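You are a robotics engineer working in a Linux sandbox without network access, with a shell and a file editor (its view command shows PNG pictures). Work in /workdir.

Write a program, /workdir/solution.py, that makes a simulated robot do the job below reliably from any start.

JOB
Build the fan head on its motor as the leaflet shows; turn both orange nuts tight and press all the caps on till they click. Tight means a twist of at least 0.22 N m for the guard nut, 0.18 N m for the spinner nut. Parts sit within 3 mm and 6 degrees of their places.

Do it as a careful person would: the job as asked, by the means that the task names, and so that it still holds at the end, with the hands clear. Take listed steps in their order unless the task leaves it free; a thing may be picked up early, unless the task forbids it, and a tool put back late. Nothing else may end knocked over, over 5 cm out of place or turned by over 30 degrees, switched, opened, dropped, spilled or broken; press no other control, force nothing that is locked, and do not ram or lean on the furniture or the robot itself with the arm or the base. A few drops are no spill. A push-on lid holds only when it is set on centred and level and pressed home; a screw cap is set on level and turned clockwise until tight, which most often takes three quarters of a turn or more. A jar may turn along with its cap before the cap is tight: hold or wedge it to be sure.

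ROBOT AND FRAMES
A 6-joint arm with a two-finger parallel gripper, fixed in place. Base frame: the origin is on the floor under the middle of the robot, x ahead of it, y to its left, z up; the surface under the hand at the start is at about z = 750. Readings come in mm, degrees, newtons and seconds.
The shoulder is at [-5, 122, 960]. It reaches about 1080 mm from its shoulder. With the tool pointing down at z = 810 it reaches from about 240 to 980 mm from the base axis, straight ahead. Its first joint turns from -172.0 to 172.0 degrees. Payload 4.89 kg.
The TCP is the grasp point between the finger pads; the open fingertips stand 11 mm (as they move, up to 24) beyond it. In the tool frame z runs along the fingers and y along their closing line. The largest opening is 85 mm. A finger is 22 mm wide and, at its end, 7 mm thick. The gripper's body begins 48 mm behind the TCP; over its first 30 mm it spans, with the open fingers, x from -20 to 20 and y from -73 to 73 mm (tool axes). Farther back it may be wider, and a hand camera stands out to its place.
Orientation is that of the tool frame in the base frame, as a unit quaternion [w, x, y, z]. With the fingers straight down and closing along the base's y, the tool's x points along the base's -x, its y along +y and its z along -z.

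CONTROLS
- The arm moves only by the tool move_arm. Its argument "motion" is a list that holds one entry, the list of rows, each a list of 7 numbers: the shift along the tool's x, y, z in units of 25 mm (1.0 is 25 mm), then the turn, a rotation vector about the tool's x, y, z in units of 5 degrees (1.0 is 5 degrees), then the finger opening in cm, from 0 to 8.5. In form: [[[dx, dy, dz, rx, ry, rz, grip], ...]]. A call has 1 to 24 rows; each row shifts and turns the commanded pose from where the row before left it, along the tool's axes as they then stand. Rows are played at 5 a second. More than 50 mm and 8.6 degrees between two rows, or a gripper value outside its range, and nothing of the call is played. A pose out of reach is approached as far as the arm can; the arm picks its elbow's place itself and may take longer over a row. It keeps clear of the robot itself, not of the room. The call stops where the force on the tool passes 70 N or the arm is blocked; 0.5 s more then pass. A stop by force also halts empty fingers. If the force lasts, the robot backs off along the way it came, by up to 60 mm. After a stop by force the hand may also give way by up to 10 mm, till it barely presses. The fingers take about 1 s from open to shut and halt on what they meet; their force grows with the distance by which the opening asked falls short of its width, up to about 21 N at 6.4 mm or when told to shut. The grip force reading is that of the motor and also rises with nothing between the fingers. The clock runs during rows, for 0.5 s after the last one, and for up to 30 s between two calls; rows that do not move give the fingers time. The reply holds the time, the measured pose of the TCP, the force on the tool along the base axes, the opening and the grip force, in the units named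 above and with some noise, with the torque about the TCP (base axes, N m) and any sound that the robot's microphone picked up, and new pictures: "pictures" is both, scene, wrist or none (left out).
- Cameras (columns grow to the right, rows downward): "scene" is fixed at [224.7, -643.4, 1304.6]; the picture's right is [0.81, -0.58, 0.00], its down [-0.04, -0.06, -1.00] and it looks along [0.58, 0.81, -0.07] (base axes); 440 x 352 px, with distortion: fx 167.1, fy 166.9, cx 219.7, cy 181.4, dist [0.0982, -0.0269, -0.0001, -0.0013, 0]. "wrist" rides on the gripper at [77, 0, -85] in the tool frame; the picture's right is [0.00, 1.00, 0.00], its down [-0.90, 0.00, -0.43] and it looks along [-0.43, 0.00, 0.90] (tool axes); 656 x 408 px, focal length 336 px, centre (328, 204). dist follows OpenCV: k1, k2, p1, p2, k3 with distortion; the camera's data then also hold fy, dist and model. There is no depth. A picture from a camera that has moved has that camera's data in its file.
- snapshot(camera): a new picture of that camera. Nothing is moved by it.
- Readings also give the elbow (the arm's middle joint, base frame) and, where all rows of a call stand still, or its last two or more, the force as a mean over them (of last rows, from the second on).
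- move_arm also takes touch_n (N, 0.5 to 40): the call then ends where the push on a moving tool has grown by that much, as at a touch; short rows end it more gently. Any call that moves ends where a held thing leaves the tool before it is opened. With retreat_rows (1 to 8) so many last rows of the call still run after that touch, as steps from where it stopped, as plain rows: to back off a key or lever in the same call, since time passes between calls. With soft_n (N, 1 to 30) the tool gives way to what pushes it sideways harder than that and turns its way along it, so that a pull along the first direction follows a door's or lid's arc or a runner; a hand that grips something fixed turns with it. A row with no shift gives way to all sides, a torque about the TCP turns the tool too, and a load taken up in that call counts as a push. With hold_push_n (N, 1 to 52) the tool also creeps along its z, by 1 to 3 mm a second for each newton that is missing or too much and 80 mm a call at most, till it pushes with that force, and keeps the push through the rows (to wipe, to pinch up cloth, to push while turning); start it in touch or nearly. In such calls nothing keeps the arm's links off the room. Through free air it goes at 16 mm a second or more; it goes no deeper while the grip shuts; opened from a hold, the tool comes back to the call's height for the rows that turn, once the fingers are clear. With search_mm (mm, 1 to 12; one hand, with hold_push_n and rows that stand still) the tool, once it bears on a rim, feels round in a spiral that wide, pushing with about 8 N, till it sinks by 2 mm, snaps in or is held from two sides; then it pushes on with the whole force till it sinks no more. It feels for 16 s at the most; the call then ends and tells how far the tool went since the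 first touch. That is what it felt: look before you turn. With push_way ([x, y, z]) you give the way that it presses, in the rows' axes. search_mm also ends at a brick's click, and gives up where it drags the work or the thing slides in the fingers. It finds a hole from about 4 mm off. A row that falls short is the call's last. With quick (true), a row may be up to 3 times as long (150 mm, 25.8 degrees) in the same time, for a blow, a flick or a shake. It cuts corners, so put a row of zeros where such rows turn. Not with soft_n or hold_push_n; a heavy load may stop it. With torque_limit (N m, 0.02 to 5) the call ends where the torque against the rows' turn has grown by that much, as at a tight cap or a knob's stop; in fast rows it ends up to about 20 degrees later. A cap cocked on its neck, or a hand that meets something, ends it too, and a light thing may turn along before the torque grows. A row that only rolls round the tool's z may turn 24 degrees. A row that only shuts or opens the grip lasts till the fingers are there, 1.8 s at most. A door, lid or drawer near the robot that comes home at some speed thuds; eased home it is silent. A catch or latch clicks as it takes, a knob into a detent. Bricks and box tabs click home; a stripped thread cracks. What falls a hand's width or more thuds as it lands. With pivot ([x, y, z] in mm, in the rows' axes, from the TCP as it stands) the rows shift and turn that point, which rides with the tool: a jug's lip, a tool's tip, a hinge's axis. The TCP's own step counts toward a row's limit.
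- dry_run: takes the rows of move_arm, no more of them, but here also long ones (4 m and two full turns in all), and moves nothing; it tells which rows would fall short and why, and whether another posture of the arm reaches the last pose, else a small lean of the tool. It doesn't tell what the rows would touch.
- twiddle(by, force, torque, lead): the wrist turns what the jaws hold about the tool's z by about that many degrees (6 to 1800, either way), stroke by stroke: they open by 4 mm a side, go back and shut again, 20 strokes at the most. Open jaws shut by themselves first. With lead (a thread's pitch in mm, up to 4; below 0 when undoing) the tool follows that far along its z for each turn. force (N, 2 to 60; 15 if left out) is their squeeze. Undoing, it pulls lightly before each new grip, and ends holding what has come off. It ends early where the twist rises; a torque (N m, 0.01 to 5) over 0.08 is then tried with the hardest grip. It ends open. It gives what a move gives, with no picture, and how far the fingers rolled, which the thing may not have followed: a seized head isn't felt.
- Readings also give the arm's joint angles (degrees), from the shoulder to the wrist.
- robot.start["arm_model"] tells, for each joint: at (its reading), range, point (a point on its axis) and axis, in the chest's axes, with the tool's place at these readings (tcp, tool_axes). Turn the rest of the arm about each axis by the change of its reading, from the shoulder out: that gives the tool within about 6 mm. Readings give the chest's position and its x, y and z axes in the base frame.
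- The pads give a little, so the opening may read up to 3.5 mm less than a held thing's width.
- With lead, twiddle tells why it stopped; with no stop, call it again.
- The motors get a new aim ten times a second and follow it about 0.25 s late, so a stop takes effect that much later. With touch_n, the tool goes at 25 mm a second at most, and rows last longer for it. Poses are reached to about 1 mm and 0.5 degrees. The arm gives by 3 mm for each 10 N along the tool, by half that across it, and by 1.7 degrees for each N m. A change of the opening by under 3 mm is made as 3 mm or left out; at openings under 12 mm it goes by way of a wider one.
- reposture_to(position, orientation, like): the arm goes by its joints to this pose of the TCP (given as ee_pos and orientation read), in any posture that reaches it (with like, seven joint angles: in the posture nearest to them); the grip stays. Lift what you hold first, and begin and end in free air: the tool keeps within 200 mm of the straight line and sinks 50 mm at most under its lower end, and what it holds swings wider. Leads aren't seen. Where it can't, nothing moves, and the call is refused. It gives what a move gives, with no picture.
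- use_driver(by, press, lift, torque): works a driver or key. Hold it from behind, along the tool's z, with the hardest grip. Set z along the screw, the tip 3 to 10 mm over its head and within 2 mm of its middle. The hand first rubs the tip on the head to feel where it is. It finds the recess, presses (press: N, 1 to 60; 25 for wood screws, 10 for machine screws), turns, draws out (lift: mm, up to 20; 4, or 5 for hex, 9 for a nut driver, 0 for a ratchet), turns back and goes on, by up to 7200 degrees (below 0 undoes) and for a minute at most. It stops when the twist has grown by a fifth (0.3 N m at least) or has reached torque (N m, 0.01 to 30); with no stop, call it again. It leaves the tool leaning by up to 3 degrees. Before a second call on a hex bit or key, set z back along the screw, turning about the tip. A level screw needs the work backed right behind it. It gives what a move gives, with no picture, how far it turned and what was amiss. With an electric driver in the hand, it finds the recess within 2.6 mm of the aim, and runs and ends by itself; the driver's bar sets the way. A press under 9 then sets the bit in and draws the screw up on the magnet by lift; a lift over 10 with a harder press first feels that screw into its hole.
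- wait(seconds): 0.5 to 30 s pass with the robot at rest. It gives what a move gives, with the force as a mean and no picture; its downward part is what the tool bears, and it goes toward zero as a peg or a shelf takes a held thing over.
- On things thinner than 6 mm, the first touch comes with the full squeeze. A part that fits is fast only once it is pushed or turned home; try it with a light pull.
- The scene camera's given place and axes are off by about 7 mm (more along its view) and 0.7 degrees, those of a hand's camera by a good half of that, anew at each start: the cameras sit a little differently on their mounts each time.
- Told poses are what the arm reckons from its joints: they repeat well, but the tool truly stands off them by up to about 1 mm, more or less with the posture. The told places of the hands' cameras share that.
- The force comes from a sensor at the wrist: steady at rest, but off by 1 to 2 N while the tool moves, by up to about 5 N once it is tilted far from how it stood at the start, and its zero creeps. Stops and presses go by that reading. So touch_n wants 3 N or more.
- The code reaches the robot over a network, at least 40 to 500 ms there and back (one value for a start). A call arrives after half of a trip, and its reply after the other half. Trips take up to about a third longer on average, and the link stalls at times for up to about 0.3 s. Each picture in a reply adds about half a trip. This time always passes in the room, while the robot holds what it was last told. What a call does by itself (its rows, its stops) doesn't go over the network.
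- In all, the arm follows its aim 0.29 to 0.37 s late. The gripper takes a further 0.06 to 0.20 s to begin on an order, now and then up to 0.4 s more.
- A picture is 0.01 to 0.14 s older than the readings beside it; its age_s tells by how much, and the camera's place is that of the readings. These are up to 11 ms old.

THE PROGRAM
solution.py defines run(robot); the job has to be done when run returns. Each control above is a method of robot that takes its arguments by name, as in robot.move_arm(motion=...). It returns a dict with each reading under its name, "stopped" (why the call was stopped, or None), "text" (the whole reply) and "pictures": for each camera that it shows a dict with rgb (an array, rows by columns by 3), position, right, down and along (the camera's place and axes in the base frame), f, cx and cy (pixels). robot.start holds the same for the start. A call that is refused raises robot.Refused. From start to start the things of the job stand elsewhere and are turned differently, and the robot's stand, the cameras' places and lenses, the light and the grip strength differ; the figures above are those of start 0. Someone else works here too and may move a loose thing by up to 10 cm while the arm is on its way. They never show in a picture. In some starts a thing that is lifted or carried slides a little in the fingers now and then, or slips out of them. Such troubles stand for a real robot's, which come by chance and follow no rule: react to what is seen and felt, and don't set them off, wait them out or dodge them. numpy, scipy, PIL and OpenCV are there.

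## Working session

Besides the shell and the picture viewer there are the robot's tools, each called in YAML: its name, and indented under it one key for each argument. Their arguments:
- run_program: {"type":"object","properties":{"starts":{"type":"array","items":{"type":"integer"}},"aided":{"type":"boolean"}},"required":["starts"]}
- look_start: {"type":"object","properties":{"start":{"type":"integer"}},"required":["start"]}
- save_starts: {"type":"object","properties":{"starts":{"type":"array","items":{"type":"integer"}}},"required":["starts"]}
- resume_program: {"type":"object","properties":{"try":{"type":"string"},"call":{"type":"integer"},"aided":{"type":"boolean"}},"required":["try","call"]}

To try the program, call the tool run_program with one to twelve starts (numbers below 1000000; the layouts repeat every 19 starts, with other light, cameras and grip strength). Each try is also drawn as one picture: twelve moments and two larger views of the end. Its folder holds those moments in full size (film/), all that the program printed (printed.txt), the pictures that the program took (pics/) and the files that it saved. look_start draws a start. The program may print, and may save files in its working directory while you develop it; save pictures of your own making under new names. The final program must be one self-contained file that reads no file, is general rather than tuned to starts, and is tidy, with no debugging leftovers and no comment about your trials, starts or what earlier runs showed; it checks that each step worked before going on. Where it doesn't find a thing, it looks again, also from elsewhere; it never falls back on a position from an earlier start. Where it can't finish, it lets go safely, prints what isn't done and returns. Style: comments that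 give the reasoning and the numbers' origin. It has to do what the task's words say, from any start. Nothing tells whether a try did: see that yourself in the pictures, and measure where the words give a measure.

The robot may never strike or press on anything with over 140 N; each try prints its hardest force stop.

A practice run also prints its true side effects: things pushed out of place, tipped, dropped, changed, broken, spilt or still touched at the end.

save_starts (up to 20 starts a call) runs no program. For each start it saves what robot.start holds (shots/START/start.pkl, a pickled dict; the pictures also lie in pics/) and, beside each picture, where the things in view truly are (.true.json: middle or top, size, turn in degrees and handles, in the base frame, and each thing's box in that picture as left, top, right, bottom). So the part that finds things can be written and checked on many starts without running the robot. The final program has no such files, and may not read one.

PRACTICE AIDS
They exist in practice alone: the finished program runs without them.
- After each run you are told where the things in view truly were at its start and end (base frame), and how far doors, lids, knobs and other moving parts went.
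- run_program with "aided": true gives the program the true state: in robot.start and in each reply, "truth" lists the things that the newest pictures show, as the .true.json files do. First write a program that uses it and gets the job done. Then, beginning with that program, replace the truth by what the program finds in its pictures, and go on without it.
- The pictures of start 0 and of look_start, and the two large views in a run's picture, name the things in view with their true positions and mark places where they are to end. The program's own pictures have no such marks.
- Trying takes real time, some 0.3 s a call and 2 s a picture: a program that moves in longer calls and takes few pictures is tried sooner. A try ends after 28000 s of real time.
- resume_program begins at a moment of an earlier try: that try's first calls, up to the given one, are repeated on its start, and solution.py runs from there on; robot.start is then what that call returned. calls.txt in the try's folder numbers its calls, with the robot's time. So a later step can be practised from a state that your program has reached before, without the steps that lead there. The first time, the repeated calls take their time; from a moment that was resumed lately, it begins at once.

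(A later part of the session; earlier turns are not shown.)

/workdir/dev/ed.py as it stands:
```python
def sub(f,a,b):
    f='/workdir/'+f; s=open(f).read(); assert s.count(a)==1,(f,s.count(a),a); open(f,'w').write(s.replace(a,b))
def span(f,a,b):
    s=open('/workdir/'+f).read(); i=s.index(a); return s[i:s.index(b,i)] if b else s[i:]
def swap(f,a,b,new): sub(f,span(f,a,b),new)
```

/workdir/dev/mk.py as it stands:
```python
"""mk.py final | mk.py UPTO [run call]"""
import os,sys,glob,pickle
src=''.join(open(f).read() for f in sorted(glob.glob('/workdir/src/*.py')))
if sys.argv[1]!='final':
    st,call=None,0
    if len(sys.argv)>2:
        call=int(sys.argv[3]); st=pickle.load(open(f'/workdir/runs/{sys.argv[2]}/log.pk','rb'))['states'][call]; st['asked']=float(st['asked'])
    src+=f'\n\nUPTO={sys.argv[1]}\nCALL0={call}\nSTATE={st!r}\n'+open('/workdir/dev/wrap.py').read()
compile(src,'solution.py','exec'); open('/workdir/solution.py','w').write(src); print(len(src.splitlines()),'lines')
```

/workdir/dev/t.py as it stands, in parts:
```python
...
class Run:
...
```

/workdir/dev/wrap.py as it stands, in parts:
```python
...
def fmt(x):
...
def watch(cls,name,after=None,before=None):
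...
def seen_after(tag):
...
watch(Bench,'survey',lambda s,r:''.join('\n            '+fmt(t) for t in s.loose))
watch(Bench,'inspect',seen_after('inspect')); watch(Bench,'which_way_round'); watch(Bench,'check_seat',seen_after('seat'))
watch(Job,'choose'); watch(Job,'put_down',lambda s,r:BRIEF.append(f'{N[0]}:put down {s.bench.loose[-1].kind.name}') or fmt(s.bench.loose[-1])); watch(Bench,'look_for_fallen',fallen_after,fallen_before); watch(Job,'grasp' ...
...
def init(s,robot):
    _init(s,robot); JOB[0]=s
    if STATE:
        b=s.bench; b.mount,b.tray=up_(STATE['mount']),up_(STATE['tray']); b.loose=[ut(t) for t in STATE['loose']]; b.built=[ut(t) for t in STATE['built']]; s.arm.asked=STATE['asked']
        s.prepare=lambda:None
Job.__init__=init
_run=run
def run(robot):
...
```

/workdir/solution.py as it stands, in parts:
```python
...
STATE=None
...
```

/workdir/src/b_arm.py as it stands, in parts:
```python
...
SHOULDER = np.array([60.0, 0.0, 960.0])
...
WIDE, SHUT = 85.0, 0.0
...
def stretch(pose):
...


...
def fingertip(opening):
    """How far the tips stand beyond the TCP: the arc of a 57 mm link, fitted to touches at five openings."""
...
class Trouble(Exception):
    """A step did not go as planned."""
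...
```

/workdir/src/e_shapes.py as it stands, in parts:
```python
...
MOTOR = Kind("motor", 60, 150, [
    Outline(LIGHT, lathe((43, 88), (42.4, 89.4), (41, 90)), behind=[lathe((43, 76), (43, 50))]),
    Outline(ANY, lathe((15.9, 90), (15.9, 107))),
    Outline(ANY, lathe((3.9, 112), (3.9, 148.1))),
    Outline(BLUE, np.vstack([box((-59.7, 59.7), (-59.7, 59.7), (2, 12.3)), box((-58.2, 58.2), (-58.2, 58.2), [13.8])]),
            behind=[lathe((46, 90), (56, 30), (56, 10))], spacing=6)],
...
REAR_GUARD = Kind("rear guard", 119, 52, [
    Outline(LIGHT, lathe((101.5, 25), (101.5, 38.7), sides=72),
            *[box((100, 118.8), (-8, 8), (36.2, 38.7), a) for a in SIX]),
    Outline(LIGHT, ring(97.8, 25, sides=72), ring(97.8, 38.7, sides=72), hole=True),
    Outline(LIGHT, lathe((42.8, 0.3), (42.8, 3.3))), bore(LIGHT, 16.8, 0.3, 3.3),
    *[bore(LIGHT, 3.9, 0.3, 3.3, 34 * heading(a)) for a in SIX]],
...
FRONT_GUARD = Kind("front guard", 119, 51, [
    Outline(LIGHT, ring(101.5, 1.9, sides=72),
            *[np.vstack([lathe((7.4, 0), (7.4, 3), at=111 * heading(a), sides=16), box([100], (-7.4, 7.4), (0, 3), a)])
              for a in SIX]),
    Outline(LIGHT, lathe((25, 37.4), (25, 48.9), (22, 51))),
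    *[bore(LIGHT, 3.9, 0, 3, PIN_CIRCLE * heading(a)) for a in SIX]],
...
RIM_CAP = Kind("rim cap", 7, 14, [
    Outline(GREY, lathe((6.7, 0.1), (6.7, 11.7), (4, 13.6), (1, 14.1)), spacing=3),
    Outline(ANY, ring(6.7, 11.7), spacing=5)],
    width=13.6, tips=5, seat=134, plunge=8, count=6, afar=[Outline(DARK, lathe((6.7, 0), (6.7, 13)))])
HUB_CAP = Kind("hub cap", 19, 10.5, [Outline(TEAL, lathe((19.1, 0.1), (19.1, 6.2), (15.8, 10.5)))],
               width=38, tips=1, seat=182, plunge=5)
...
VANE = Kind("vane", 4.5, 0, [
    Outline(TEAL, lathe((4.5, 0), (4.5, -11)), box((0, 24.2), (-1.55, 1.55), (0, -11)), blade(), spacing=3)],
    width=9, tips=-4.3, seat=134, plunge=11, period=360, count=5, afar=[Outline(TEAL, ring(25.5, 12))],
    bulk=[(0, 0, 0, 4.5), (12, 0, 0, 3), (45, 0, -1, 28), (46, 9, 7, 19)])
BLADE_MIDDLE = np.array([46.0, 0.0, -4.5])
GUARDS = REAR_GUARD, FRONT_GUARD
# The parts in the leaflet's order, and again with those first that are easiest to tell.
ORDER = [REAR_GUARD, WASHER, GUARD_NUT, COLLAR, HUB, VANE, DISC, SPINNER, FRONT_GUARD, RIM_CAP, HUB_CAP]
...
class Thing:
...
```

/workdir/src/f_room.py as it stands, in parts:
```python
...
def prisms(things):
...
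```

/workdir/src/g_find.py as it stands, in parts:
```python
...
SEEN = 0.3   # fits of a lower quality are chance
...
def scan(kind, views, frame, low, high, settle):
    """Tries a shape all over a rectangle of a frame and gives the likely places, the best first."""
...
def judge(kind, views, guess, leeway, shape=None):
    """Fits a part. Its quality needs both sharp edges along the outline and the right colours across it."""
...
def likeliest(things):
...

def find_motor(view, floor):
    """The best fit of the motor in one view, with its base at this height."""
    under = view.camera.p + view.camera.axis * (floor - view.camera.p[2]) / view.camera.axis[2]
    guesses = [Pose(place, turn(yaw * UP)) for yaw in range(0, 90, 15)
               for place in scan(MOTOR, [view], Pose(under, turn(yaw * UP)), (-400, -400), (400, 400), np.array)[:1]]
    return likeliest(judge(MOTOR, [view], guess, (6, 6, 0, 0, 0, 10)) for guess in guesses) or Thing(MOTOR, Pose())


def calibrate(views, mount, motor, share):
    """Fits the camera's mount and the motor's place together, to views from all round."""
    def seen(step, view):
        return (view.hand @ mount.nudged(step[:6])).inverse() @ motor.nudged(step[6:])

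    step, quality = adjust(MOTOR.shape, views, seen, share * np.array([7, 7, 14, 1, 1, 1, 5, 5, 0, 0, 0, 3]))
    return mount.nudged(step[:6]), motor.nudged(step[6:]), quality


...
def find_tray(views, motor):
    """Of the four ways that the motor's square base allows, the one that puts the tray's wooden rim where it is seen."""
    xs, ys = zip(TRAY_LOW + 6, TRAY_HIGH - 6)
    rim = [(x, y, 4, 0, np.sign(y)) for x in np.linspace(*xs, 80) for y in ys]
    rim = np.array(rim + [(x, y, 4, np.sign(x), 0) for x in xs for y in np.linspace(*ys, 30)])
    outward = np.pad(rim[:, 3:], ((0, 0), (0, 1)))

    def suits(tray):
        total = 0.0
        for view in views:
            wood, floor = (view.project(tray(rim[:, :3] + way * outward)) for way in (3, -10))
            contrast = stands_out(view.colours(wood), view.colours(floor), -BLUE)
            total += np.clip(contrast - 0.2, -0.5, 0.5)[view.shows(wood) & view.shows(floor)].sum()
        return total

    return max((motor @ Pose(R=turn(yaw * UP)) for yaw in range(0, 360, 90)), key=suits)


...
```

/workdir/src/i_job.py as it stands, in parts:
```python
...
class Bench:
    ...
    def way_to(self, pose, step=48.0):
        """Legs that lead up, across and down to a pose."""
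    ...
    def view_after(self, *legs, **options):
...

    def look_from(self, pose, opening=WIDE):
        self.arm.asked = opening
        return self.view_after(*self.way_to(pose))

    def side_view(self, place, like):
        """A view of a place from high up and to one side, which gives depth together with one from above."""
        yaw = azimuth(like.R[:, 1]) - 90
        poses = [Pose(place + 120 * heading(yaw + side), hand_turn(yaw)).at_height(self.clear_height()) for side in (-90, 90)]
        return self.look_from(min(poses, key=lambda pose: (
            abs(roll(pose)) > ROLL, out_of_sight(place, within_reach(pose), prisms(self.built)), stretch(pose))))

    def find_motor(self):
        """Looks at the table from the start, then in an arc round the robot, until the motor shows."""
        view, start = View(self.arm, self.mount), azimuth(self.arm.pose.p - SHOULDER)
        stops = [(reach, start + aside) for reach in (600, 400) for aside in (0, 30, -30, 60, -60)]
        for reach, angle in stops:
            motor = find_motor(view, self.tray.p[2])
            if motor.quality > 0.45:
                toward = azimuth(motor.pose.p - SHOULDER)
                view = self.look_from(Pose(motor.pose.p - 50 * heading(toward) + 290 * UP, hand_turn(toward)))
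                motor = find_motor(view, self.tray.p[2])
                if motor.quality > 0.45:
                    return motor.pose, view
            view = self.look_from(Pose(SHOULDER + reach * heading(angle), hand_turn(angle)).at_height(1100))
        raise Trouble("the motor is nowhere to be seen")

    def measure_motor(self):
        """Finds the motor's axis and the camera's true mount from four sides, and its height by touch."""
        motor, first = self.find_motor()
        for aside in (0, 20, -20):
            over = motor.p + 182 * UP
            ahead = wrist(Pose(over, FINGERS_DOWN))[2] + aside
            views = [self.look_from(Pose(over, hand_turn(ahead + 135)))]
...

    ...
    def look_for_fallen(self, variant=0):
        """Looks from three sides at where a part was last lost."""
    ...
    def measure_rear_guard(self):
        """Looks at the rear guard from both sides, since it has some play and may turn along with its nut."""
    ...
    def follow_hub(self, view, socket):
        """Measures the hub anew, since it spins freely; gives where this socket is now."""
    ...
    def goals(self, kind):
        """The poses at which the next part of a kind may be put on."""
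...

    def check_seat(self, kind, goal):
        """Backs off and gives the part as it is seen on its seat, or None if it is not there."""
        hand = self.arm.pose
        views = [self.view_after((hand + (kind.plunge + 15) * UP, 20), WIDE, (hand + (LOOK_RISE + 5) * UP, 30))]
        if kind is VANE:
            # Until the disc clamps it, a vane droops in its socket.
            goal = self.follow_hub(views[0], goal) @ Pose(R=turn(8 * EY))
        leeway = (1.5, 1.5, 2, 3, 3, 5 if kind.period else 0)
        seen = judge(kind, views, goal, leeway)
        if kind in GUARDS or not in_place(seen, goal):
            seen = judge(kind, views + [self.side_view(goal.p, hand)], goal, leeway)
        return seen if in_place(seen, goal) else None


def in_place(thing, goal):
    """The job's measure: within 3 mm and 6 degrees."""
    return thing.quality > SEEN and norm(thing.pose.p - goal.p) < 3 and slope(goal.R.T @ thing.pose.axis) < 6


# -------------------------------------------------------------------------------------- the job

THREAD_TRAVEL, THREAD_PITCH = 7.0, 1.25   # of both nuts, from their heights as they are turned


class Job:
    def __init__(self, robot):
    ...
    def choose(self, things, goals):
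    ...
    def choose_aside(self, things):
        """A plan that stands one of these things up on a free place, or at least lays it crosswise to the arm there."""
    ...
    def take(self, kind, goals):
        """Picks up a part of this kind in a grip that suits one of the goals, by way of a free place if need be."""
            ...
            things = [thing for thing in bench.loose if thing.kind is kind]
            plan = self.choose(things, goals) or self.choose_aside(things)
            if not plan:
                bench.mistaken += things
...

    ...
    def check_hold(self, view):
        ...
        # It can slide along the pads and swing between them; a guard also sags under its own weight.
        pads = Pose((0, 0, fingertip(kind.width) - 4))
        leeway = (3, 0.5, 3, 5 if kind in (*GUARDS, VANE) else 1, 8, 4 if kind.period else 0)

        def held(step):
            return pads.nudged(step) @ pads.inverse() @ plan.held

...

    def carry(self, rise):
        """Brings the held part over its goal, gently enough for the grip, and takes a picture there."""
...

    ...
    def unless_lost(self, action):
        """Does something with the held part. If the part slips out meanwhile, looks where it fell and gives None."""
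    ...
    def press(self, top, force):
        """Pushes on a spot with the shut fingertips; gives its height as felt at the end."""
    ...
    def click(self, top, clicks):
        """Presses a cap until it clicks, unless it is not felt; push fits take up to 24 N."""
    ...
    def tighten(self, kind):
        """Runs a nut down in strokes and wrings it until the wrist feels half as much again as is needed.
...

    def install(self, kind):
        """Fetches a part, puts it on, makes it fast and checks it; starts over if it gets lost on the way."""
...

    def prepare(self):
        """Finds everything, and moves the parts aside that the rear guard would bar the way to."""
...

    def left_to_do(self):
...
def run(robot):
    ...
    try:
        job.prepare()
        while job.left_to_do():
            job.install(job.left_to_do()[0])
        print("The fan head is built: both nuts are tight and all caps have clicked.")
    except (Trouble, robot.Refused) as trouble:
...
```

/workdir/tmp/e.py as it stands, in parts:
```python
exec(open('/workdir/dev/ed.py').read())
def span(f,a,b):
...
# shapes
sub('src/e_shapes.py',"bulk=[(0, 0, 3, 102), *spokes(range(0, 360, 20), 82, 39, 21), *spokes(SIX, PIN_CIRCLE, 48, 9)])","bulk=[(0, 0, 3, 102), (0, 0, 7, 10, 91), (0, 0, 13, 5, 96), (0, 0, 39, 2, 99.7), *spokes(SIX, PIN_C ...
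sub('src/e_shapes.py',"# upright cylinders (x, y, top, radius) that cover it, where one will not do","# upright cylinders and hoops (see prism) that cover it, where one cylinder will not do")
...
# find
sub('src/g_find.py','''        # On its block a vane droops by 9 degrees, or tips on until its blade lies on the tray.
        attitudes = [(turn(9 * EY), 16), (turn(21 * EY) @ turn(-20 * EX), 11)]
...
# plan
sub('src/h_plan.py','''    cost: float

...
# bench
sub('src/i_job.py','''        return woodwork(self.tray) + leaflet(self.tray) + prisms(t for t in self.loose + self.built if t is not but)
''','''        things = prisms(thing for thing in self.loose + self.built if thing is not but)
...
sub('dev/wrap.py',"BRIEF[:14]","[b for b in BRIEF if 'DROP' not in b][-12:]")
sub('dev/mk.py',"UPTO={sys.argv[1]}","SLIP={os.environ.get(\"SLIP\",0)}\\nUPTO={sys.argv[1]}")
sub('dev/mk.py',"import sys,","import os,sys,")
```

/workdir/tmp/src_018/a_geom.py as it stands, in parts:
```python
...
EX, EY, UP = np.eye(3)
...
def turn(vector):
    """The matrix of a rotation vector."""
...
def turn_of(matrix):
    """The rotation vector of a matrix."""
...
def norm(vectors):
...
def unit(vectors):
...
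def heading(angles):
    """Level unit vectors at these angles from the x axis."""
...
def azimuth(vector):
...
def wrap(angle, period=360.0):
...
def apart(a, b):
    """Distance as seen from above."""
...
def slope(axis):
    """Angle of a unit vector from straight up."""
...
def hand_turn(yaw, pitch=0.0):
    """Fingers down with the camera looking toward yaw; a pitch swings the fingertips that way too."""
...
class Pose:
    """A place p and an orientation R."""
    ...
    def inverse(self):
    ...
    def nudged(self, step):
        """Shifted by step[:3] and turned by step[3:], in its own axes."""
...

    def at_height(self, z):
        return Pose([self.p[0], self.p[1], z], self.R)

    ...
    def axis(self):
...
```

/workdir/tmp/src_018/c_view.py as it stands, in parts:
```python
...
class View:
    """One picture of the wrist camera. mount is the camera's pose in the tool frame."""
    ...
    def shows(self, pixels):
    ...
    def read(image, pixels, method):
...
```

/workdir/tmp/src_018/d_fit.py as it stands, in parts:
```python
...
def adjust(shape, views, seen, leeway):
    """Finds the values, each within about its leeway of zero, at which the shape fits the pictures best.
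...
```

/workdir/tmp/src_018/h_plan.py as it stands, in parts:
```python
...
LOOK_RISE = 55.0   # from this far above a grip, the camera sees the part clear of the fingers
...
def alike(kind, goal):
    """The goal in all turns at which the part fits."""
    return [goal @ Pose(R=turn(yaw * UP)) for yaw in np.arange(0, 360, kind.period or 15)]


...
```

```bash
cd /workdir; python - <<'E'
exec(open('dev/ed.py').read())
J='src/i_job.py'
swap('src/g_find.py','def find_motor','def calibrate(','''def find_motor(view, floor):
    """The motor's pose, with its base at this height, if the view shows it."""
    under = view.camera.p + view.camera.axis * (floor - view.camera.p[2]) / view.camera.axis[2]
    guesses = [Pose(place, turn(yaw * UP)) for yaw in range(0, 90, 15)
               for place in scan(MOTOR, [view], Pose(under, turn(yaw * UP)), (-400, -400), (400, 400), np.array)[:1]]
    motor = likeliest(judge(MOTOR, [view], guess, (6, 6, 0, 0, 0, 10)) for guess in guesses)
    if not motor:
        return None
    # The camera's place along its view is not known well yet, so the last fit leaves the distance free.
    sight = unit(motor.pose.p - view.camera.p)
    motor = likeliest(judge(MOTOR, [view], motor.pose + far * sight, (6, 6, 10, 0, 0, 5)) for far in (-15, 0, 15))
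    return motor.pose.at_height(floor) if motor.quality > 0.47 else None


''')
swap(J,'    def find_motor','    def measure_motor','''    def find_motor(self):
        """Looks at the table from the start, then in arcs round the robot, until the motor shows."""
        view, start = View(self.arm, self.mount), azimuth(self.arm.pose.p - SHOULDER)
        stops = [(reach, start + aside) for reach in (600, 480, 720) for aside in (0, 30, -30, 60, -60)]
        for reach, angle in stops:
            motor = find_motor(view, self.tray.p[2])
            if motor:
                toward = azimuth(motor.p - SHOULDER)
                view = self.look_from(Pose(motor.p - 50 * heading(toward) + 290 * UP, hand_turn(toward)))
                motor = find_motor(view, self.tray.p[2])
            if motor:
                return motor, view
            view = self.look_from(Pose(SHOULDER + reach * heading(angle), hand_turn(angle)).at_height(1100))
        raise Trouble("the motor is nowhere to be seen")

''')
swap(J,'    def look_from','    def side_view','''    def look_from(self, pose, opening=WIDE):
        """A view from this pose, or from as near to it as the arm gets."""
        self.arm.asked = opening
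        try:
            return self.view_after(*self.way_to(pose))
        except Trouble:
            if "out of reach" not in self.arm.stopped:
                raise
        return self.view_after()

''')
swap(J,'''
        def held(step):''','    def carry','''
        def attempt(pitch, yaw):
            start = Pose(R=turn(pitch * EY)) @ pads.inverse() @ plan.held.turned(yaw)
            step, quality = adjust(kind.shape, [view], lambda step, _: camera @ pads.nudged(step) @ start, leeway)
            held = pads.nudged(step) @ start
            return quality - 0.006 * norm(turn_of(held.R.T @ plan.held.R)), held

        starts = [(0, 0), (-10, 0), (10, 0)] + [(0, yaw) for yaw in (-15, -10, -5, 5, 10, 15) if kind.period]
        _, plan.held = max((attempt(*start) for start in starts), key=lambda result: result[0])

''')
sub(J,'''        pads = Pose((0, 0, fingertip(kind.width) - 4))
''','''        pads, camera = Pose((0, 0, fingertip(kind.width) - 4)), self.bench.mount.inverse()
''')
sub('src/a_geom.py','''    def at_height''','''    def turned(self, angle):
        """Turned about its own z axis."""
        return Pose(self.p, self.R @ turn(angle * UP))

    def at_height''')
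sub('src/h_plan.py','goal @ Pose(R=turn(yaw * UP)) for','goal.turned(yaw) for')
sub('src/g_find.py','motor @ Pose(R=turn(yaw * UP)) for','motor.turned(yaw) for')
swap(J,'    def check_seat','# -------------------------------------------------------------------------------------- the job','''    def check_seat(self, kind, goal):
        """Backs off and looks at a part on its seat; gives it as it is seen, and whether that is in place."""
        hand = self.arm.pose
        views = [self.view_after((hand + (kind.plunge + 15) * UP, 20), WIDE, (hand + (LOOK_RISE + 5) * UP, 30))]
        if kind is VANE:
            # Until the disc clamps it, a vane droops in its socket.
            goal = self.follow_hub(views[0], goal) @ Pose(R=turn(8 * EY))
        leeway = (1.5, 1.5, 2, 3, 3, 5 if kind.period else 0)
        seen = judge(kind, views, goal, leeway)
        if kind in GUARDS or not in_place(seen, goal):
            views.append(self.side_view(goal.p, hand))
            # A guard with its tabs beside the pins sits just as low as one that is on them.
            yaws = range(-24, 31, 6) if kind in GUARDS else [0]
            seen = likeliest(judge(kind, views, goal.turned(yaw), leeway) for yaw in yaws)
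        return seen, in_place(seen, goal)


def in_place(thing, goal):
    """The job's measure, 3 mm and 6 degrees; pins let a guard turn by less than half of that."""
    error = goal.inverse() @ thing.pose
    on_pins = thing.kind not in GUARDS or abs(error.yaw) < 3
    return thing.quality > SEEN and norm(error.p) < 3 and slope(error.axis) < 6 and on_pins


''')
swap(J,'    def install','    def prepare','''    def make_fast(self, kind, goal, left_at, clicks):
        """Tightens a nut, or presses a vane or a cap home; tells whether it was felt or heard to be fast."""
        if kind.twist:
            return self.tighten(kind)
        if kind is VANE:
            self.press(left_at.at_height(goal.p[2] + 3).p, 8)
        return kind in CAPS and self.click(goal(kind.height * UP), clicks)

    def install(self, kind):
        """Fetches a part, puts it on, makes it fast and checks it; starts over if it is not in its place then."""
        bench = self.bench
        for _ in range(6):
            self.take(kind, bench.goals(kind))
            plan, clicks = self.plan, self.arm.clicks
            left_at = self.unless_lost(self.put_on)
            if not left_at:
                continue
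            fast = self.make_fast(kind, plan.goal, left_at, clicks)
            home = plan.goal + -(THREAD_TRAVEL if kind.twist else CLICK_TRAVEL) * fast * UP
            seen, placed = bench.check_seat(kind, home)
            if fast and kind in CAPS or placed and (fast or not kind.twist and kind not in CAPS):
                bench.built.append(seen if placed else Thing(kind, home))
                return
            if fast:
                raise Trouble(f"the {kind.name} is tight but not down on its seat")
            bench.lost = kind, home.p
            if seen.quality > SEEN + 0.1:
                bench.loose.append(seen)
            else:
                bench.look_for_fallen()
        raise Trouble(f"the {kind.name} does not stay in its place")

    def build(self):
        self.prepare()
        for kind in ORDER:
            if kind is FRONT_GUARD:
                self.bench.measure_rear_guard()
            for _ in range(kind.count):
                self.install(kind)

''')
sub(J,'''        job.prepare()
        while job.left_to_do():
            job.install(job.left_to_do()[0])
''','''        job.build()
''')
sub(J,'''            for _ in range(kind.count):
                self.install(kind)''','''            while kind in self.left_to_do():
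                self.install(kind)''')
sub(J,'''from their heights as they are turned
''','''from their heights as they are turned
CLICK_TRAVEL = 1.0
''')
sub('src/e_shapes.py','GUARDS = REAR_GUARD, FRONT_GUARD\n','GUARDS, CAPS = (REAR_GUARD, FRONT_GUARD), (RIM_CAP, HUB_CAP)\n')
sub(J,'''            plan = self.choose(things, goals) or self.choose_aside(things)
''','''            # One that lies on the fan comes first, as it would be in the way of the others.
            things = [thing for thing in things if thing.pose.p[2] > bench.tray.p[2] + 60] or things
            plan = self.choose(things, goals) or self.choose_aside(things)
''')
W='dev/wrap.py'
sub(W,"watch(Bench,'check_seat',seen_after('seat'))","watch(Bench,'check_seat',lambda s,r:seen_after('seat')(s,r[1] and r[0])+fmt(r[0])+str(r[1]))")
sub(W,"s.prepare=lambda:None","s.prepare=lambda:None\n        if FRONT_GUARD not in s.left_to_do() or s.left_to_do()[0] is FRONT_GUARD and not STATE.get('fresh'): b.measure_rear_guard=lambda:None\n        exec(EXTRA)")
sub('dev/mk.py',"UPTO={sys.argv[1]}","EXTRA={os.environ.get(\"EXTRA\",\"\")!r}\\nUPTO={sys.argv[1]}")
E
python - <<'E'
exec(open('dev/t.py').read())
r=Run('019_start103'); print(r.log['calls'][12]['text'][:520])
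for name in sorted(glob.glob('runs/01[789]*')):
    r=Run(name[5:]); d=min(r.log['calls'].values(),key=lambda d:apart(np.array(d['ee_pos']),SHOULDER)); print(round(apart(np.array(d['ee_pos']),SHOULDER)),end=' ')
E
echo; grep -L "clicks 7" runs/01[789]*/printed.txt; grep -h "heard" runs/01[789]*/printed.txt | sed 's/.*heard: //; s/ \/.*//' | sort | uniq -c
```

```text
clock: 50.5
ee_pos: [255.7, 284.7, 1099.7]
orientation: [-0.001, -0.447, 0.894, -0.004]
force: [-0.5, -1.1, 0.4]
ft_torque: [0.18, -0.08, 0.01]
opening: 85.2
grasp_force: 0.1
joint angles: [33.0, -23.8, 0.0, 114.8, 90.8, 90.5, -20.1]
elbow: [-88.0, -88.1, 1349.0]
out of reach, approached as far as the arm can: row 13 (row 13: the arm would meet the robot's body; short by 25.0 mm and 4.0 degrees)
joints allow a turn about the tool's z of: [190.0, -150.0]
chest position: [-0.1, -0.0, 960.0]
chest axes: [[1.0, 0.0001,
480 474 462 521 484 475 454 512 544 491 477 408 476 517 377 423 545 548 484 454 476 477 517 521 519 345 489 423 432 393 423 408 541 
runs/017_start0/printed.txt
runs/017_start3/printed.txt
runs/017_start5/printed.txt
runs/018_start10/printed.txt
runs/018_start11/printed.txt
runs/018_start17/printed.txt
runs/019_start103/printed.txt
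    196 snap
     11 thud
      1 thud, thud, thud
```

```bash
cd /workdir; python - <<'E'
exec(open('dev/ed.py').read())
J='src/i_job.py'
sub(J,'if fast and kind in CAPS or placed and (fast or not kind.twist and kind not in CAPS):','if placed or fast and kind in CAPS:')
sub(J,'prisms(self.built)), stretch(pose))))','prisms(self.built)), abs(stretch(pose) - 550))))')
sub(J,'''print("The fan head is built: both nuts are tight and all caps have clicked.")''','''caps = sum(kind.count for kind in CAPS)
        print(f"The fan head is built, both nuts are tight, and {job.arm.clicks} of {caps} caps were heard to click.")''')
E
EXTRA='t=b.built.pop(); t.pose=t.pose.turned(-5.7); b.loose.append(t); b.measure_rear_guard=lambda:None' python dev/mk.py 14 019_start105 265
```

```text
1695 lines
```

resume_program:
  try: "019_start105"
  call: 265
  aided: true

```text
start 105: the program ran to its end; ended at 811 s after 24 calls; force stops 0; side effects: none; picture: runs/020_start105/film.png
truly, at the start (base frame, mm): rear guard middle [444.0, 751.0, 784.0], turned -15.0 degrees; drive collar middle [499.0, 583.0, 769.0], turned -45.0 degrees; vane hub middle [827.0, 474.0, 766.0], turned -45.0 degrees; fan vane middle [454.0, 518.0, 775.0], turned 45.0 degrees; fan vane middle [504.0, 468.0, 775.0], turned 45.0 degrees; fan vane middle [553.0, 419.0, 775.0], turned 45.0 degrees; fan vane middle [603.0, 369.0, 775.0], turned 45.0 degrees; fan vane middle [652.0, 320.0, 775.0], turned 45.0 degrees; clamp disc middle [771.0, 417.0, 769.0], turned -45.0 degrees; front guard middle [885.0, 310.0, 786.0], turned -15.0 degrees; guard nut middle [548.0, 633.0, 765.0], turned -45.0 degrees; spinner nut middle [692.0, 414.0, 769.0], turned -142.0 degrees; rim cap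 middle [701.0, 270.0, 765.0], turned -45.0 degrees; rim cap middle [393.0, 549.0, 765.0], turned -156.0 degrees; rim cap middle [687.0, 230.0, 765.0], turned 88.0 degrees; rim cap middle [765.0, 206.0, 765.0], turned -45.0 degrees
truly, at the end (base frame, mm): rear guard middle [667.0, 534.0, 874.0], turned -44.0 degrees; fan vane middle [676.0, 584.0, 887.0], turned 80.0 degrees; fan vane middle [717.0, 546.0, 887.0], turned 14.0 degrees; fan vane middle [634.0, 498.0, 887.0], turned -134.0 degrees; fan vane middle [695.0, 491.0, 887.0], turned -57.0 degrees; front guard middle [667.0, 534.0, 916.0], turned 15.0 degrees; rim cap middle [774.0, 564.0, 898.0], turned 172.0 degrees; hub cap middle [809.0, 159.0, 769.0], turned -45.0 degrees; motor housing middle [668.0, 534.0, 833.0], turned -45.0 degrees; fan head leaflet middle [882.0, 692.0, 883.0], turned -45.0 degrees; fan head tray middle [636.0, 502.0, 764.0], turned -45.0 degrees
796   check_hold  => None moved [-0.8 -0.   1.3] turned [ 0.  -1.3 -0. ] err [ 1.1 -0.2 -0.7] tilt 1
 285    800   lower 8 => True [ 54.6  96.6 132.9] goal [ 54.2  96.3 134. ]
 288    808        [ 55.7  96.9 171. ] F [1.3, -1.0, 20.4] w 0.0 heard: snap
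 288    808   press [774.2 564.3 906. ] => 905.92 
 289    811   check_seat rim cap =>  <rim cap [ 54.7  96.3 132.8] yaw -29.1 tilt 0.5 q 0.77 err [ 0.6 -0.1 -0.1] tilt 0>True
 289    811 INSTALL rim cap 15 cpu 8
enough
                                                                                                                                                                                                                                                                                                                                                                                                                                                                                                                                                                                                                                                                                                                                                                                                                                                                                                                                                                                                                                                                                                                                                                                                                                                                                                                                                                                                                                                                                                                                                                                                                                                                                                                                                                                                                                                                                                                                                                                                                                                                                built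 14 clicks 1 cpu 8 []
```

```bash
cd /workdir && wc -l src/*.py && cat dev/mk.py && cat src/a_geom.py src/b_arm.py
```

```text
  108 src/a_geom.py
  165 src/b_arm.py
   61 src/c_view.py
  152 src/d_fit.py
  136 src/e_shapes.py
  116 src/f_room.py
  194 src/g_find.py
  113 src/h_plan.py
  549 src/i_job.py
 1594 total
"""mk.py final | mk.py UPTO [run call]"""
import os,sys,glob,pickle
src=''.join(open(f).read() for f in sorted(glob.glob('/workdir/src/*.py')))
if sys.argv[1]!='final':
    st,call=None,0
    if len(sys.argv)>2:
        call=int(sys.argv[3]); st=pickle.load(open(f'/workdir/runs/{sys.argv[2]}/log.pk','rb'))['states'][call]; st['asked']=float(st['asked'])
    src+=f'\n\nEXTRA={os.environ.get("EXTRA","")!r}\nUPTO={sys.argv[1]}\nCALL0={call}\nSTATE={st!r}\n'+open('/workdir/dev/wrap.py').read()
compile(src,'solution.py','exec'); open('/workdir/solution.py','w').write(src); print(len(src.splitlines()),'lines')
"""Builds the fan head on its motor, in the order of the leaflet.

Units are mm, degrees, newtons and seconds; places are in the base frame unless said otherwise.
"""
from dataclasses import dataclass
from functools import lru_cache

import cv2
import numpy as np
from scipy.spatial.transform import Rotation

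# ------------------------------------------------------------------------------------ geometry

EX, EY, UP = np.eye(3)
FLAT = np.array([1.0, 1.0, 0.0])
FINGERS_DOWN = np.diag([-1.0, 1.0, -1.0])


def turn(vector):
    """The matrix of a rotation vector."""
    return Rotation.from_rotvec(np.array(vector, float), degrees=True).as_matrix()


def turn_of(matrix):
    """The rotation vector of a matrix."""
    return Rotation.from_matrix(matrix).as_rotvec(degrees=True)


def norm(vectors):
    return np.linalg.norm(vectors, axis=-1)


def unit(vectors):
    return vectors / np.maximum(norm(vectors), 1e-9)[..., None]


def heading(angles):
    """Level unit vectors at these angles from the x axis."""
    a = np.radians(angles)
    return np.stack([np.cos(a), np.sin(a), 0 * a], -1)


def azimuth(vector):
    return np.degrees(np.arctan2(vector[1], vector[0]))


def wrap(angle, period=360.0):
    return (angle + period / 2) % period - period / 2


def apart(a, b):
    """Distance as seen from above."""
    return norm((a - b)[..., :2])


def slope(axis):
    """Angle of a unit vector from straight up."""
    return np.degrees(np.arccos(np.clip(axis[2], -1, 1)))


def lean_to(axis):
    """The shortest rotation vector that takes 'up' to this unit vector."""
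    return unit(np.cross(UP, axis) + 1e-7 * EX) * slope(axis)


def hand_turn(yaw, pitch=0.0):
    """Fingers down with the camera looking toward yaw; a pitch swings the fingertips that way too."""
    return turn(yaw * UP) @ FINGERS_DOWN @ turn(-pitch * EY)


class Pose:
    """A place p and an orientation R."""

    def __init__(self, p=(0, 0, 0), R=None):
        self.p = np.array(p, float)
        self.R = np.eye(3) if R is None else R

    def __call__(self, points):
        return np.asarray(points, float) @ self.R.T + self.p

    def __matmul__(self, other):
        return Pose(self(other.p), self.R @ other.R)

    def __add__(self, shift):
        return Pose(self.p + shift, self.R)

    def inverse(self):
        return Pose(-self.R.T @ self.p, self.R.T)

    def nudged(self, step):
        """Shifted by step[:3] and turned by step[3:], in its own axes."""
        return self @ Pose(step[:3], turn(step[3:]))

    def turned(self, angle):
        """Turned about its own z axis."""
        return Pose(self.p, self.R @ turn(angle * UP))

    def at_height(self, z):
        return Pose([self.p[0], self.p[1], z], self.R)

    @property
    def axis(self):
        return self.R[:, 2]

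    @property
    def yaw(self):
        return azimuth(self.R[:, 0])


# ------------------------------------------------------------------------------------- the arm

# Link lengths, from arm_model with the joints set square.
SHOULDER = np.array([60.0, 0.0, 960.0])
UPPER_ARM, FOREARM, SIDE_OFFSET, WRIST_LINK, WRIST_TO_TCP = 425.0, 392.0, 134.0, 100.0, 242.0
STRETCH = 813.0   # shoulder to wrist with the elbow still bent by 11 degrees
ROLL = 165.0      # the last joint ends at 175
WIDE, SHUT = 85.0, 0.0
HALF_FINGER = 11.0


def wrist(pose):
    """The wrist's two joint centres and the first joint's angle for a pose of the tool."""
    outer = pose.p - WRIST_TO_TCP * pose.axis
    swing = azimuth(outer - SHOULDER) - np.degrees(np.arcsin(min(1.0, SIDE_OFFSET / apart(outer, SHOULDER))))
    inner = outer - WRIST_LINK * unit(np.cross(pose.axis, heading(swing + 90)))
    return outer, inner, swing


def stretch(pose):
    return norm(wrist(pose)[1] - SHOULDER)


def roll(pose):
    """The last joint's angle. It grows as the tool turns clockwise, seen from above."""
    outer, inner, _ = wrist(pose)
    back = unit(inner - outer)
    return np.degrees(np.arctan2(pose.R[:, 0] @ np.cross(pose.axis, back), pose.R[:, 0] @ back))


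def reachable(pose):
    """Whether the arm gets there with some bend to spare for small corrections."""
    return 200 < stretch(pose) <= STRETCH - 6 and abs(roll(pose)) <= ROLL


def within_reach(pose):
    """The same place, with the fingers leaning outward as far as it takes to get there."""
    outward = turn(-0.5 * heading(azimuth(pose.p - SHOULDER) + 90))
    for _ in range(90):
        if stretch(pose) <= STRETCH:
            break
        pose = Pose(pose.p, outward @ pose.R)
    return pose


def moved_to(pose, place):
    """The tool at another place, turned no more than the last joint's range demands."""
    rolled = roll(pose) + wrap(roll(Pose(place, pose.R)) - roll(pose))
    return Pose(place, turn((rolled - np.clip(rolled, -ROLL, ROLL)) * UP) @ pose.R)


def fingertip(opening):
    """How far the tips stand beyond the TCP: the arc of a 57 mm link, fitted to touches at five openings."""
    return np.sqrt(57.15 ** 2 - (opening / 2 - 5.6) ** 2) - 33.6


def lowest_corner(hand, opening):
    """The height of the lowest corner of the pads."""
    return hand([[x, 0, fingertip(opening)] for x in (-HALF_FINGER, HALF_FINGER)])[:, 2].min()


def lean_and_yaw(pose):
    """An orientation as a lean and a yaw, the yaw counted within the last joint's range."""
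    lean = lean_to(-pose.axis)
    yaw = azimuth((turn(-lean) @ pose.R @ FINGERS_DOWN)[:, 0])
    middle = wrist(pose)[2] - roll(pose)
    return lean, middle + wrap(yaw - middle)


def between(a, b, step, swing):
    """Poses from a to b, at most step (mm) and swing (degrees) apart, easing in and out."""
    (lean_a, yaw_a), (lean_b, yaw_b) = lean_and_yaw(a), lean_and_yaw(b)
    mixed = min(swing, 7.0)   # the limit is 8.6 degrees; the rest is kept for within_reach
    rows = max(norm(b.p - a.p) / step, norm(lean_b - lean_a) / mixed, 1e-3)
    # Rows that only roll may turn 24 degrees, so what does not fit in on the way is rolled halfway.
    free = np.sqrt(max((max(rows, 3) * mixed) ** 2 - norm(lean_b - lean_a) ** 2, 0))
    along = yaw_b - yaw_a if swing <= mixed else np.clip(yaw_b - yaw_a, -free, free)
    rolled = yaw_b - yaw_a - along
    rows = max(rows, np.hypot(along, norm(lean_b - lean_a)) / mixed)
    ramp = [0.35] if step > 16 and norm(b.p - a.p) > 16 else []
    shares = ramp + [1.0] * int(np.ceil(rows - 2 * sum(ramp))) + ramp
    shares = np.cumsum(shares) / np.sum(shares)
    half, rolls = (len(shares) + 1) // 2, int(np.ceil(abs(rolled) / swing))
    stations = [(s, 0.0) for s in shares[:half]]
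    stations += [(shares[half - 1], rolled * (i + 1) / rolls) for i in range(rolls)]
    stations += [(s, rolled) for s in shares[half:]]
    return [within_reach(Pose(a.p + s * (b.p - a.p),
                              turn(lean_a + s * (lean_b - lean_a)) @ hand_turn(yaw_a + s * along + extra)))
            for s, extra in stations]


class Trouble(Exception):
    """A step did not go as planned."""


class Arm:
    """Moves the tool to poses in the base frame and keeps the newest readings."""

    def __init__(self, robot):
        self.robot = robot
        self.asked = WIDE
        self.clicks = 0
        self.note(robot.start)

    def note(self, reply):
        w, x, y, z = reply["orientation"]
        self.reply = reply
        self.pose = Pose(reply["ee_pos"], Rotation.from_quat([x, y, z, w]).as_matrix())
        self.opening = reply["opening"]
        self.stopped = reply["stopped"] or ("sent out of reach" if "out of reach" in reply["text"] else "")
        self.clicks += any(sound in str(reply.get("heard")) for sound in ("snap", "click"))

    def row(self, shift=(0, 0, 0), rotation=(0, 0, 0)):
        return [float(x) / 25 for x in shift] + [float(x) / 5 for x in rotation] + [float(self.asked) / 10]

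    def play(self, rows, **options):
        """Plays rows, 24 to a call, until one is stopped."""
        for first in range(0, len(rows), 24):
            last = first + 24 >= len(rows)
            given = {k: v for k, v in options.items() if last or k != "pictures"}
            self.note(self.robot.move_arm(motion=[rows[first:first + 24]], **given))
            if self.stopped:
                break

    def rows_between(self, now, goal, step, swing):
        rows = []
        for pose in between(now, goal, step, swing):
            change = now.inverse() @ pose
            rotation = turn_of(change.R)
            if norm(change.p) < 1e-6 and norm(rotation[:2]) < 1e-3:
                rows.append(self.row(rotation=rotation[2] * UP))
            else:
                n = max(1, int(np.ceil(norm(rotation) / 8.5)))
                rows += [self.row(turn(-rotation * i / n) @ change.p / n, rotation / n) for i in range(n)]
            now = pose
        return rows

    def follow(self, *legs, swing=23.5, rest=0, **options):
        """Goes through legs, each a finger opening or a pose with its mm per row, then rests for so many rows."""
        rows, now = [], self.pose
        for leg in legs:
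            if np.isscalar(leg):
                self.asked = min(leg, WIDE)
                rows.append(self.row())
            else:
                goal = within_reach(leg[0])
                rows += self.rows_between(now, goal, leg[1], swing)
                now = goal
        self.play(rows + [self.row()] * rest, **options)
        if "left the tool" in self.stopped or self.stopped and "touch_n" not in options:
            raise Trouble("the arm was " + self.stopped)

    def feel(self, *legs, slack=0.0):
        """Goes down until the tool touches something; gives how far it stays above the last pose.

        The force reading is rough in motion, so a touch counts only if it comes again at the same height.
        """
        short = np.inf
        for _ in range(4):
            self.follow(*legs, touch_n=3)
            legs, before, short = legs[-1:], short, self.pose.p[2] - legs[-1][0].p[2]
            if not self.stopped or short < slack or short > before - 0.7:
                break
        return short
```

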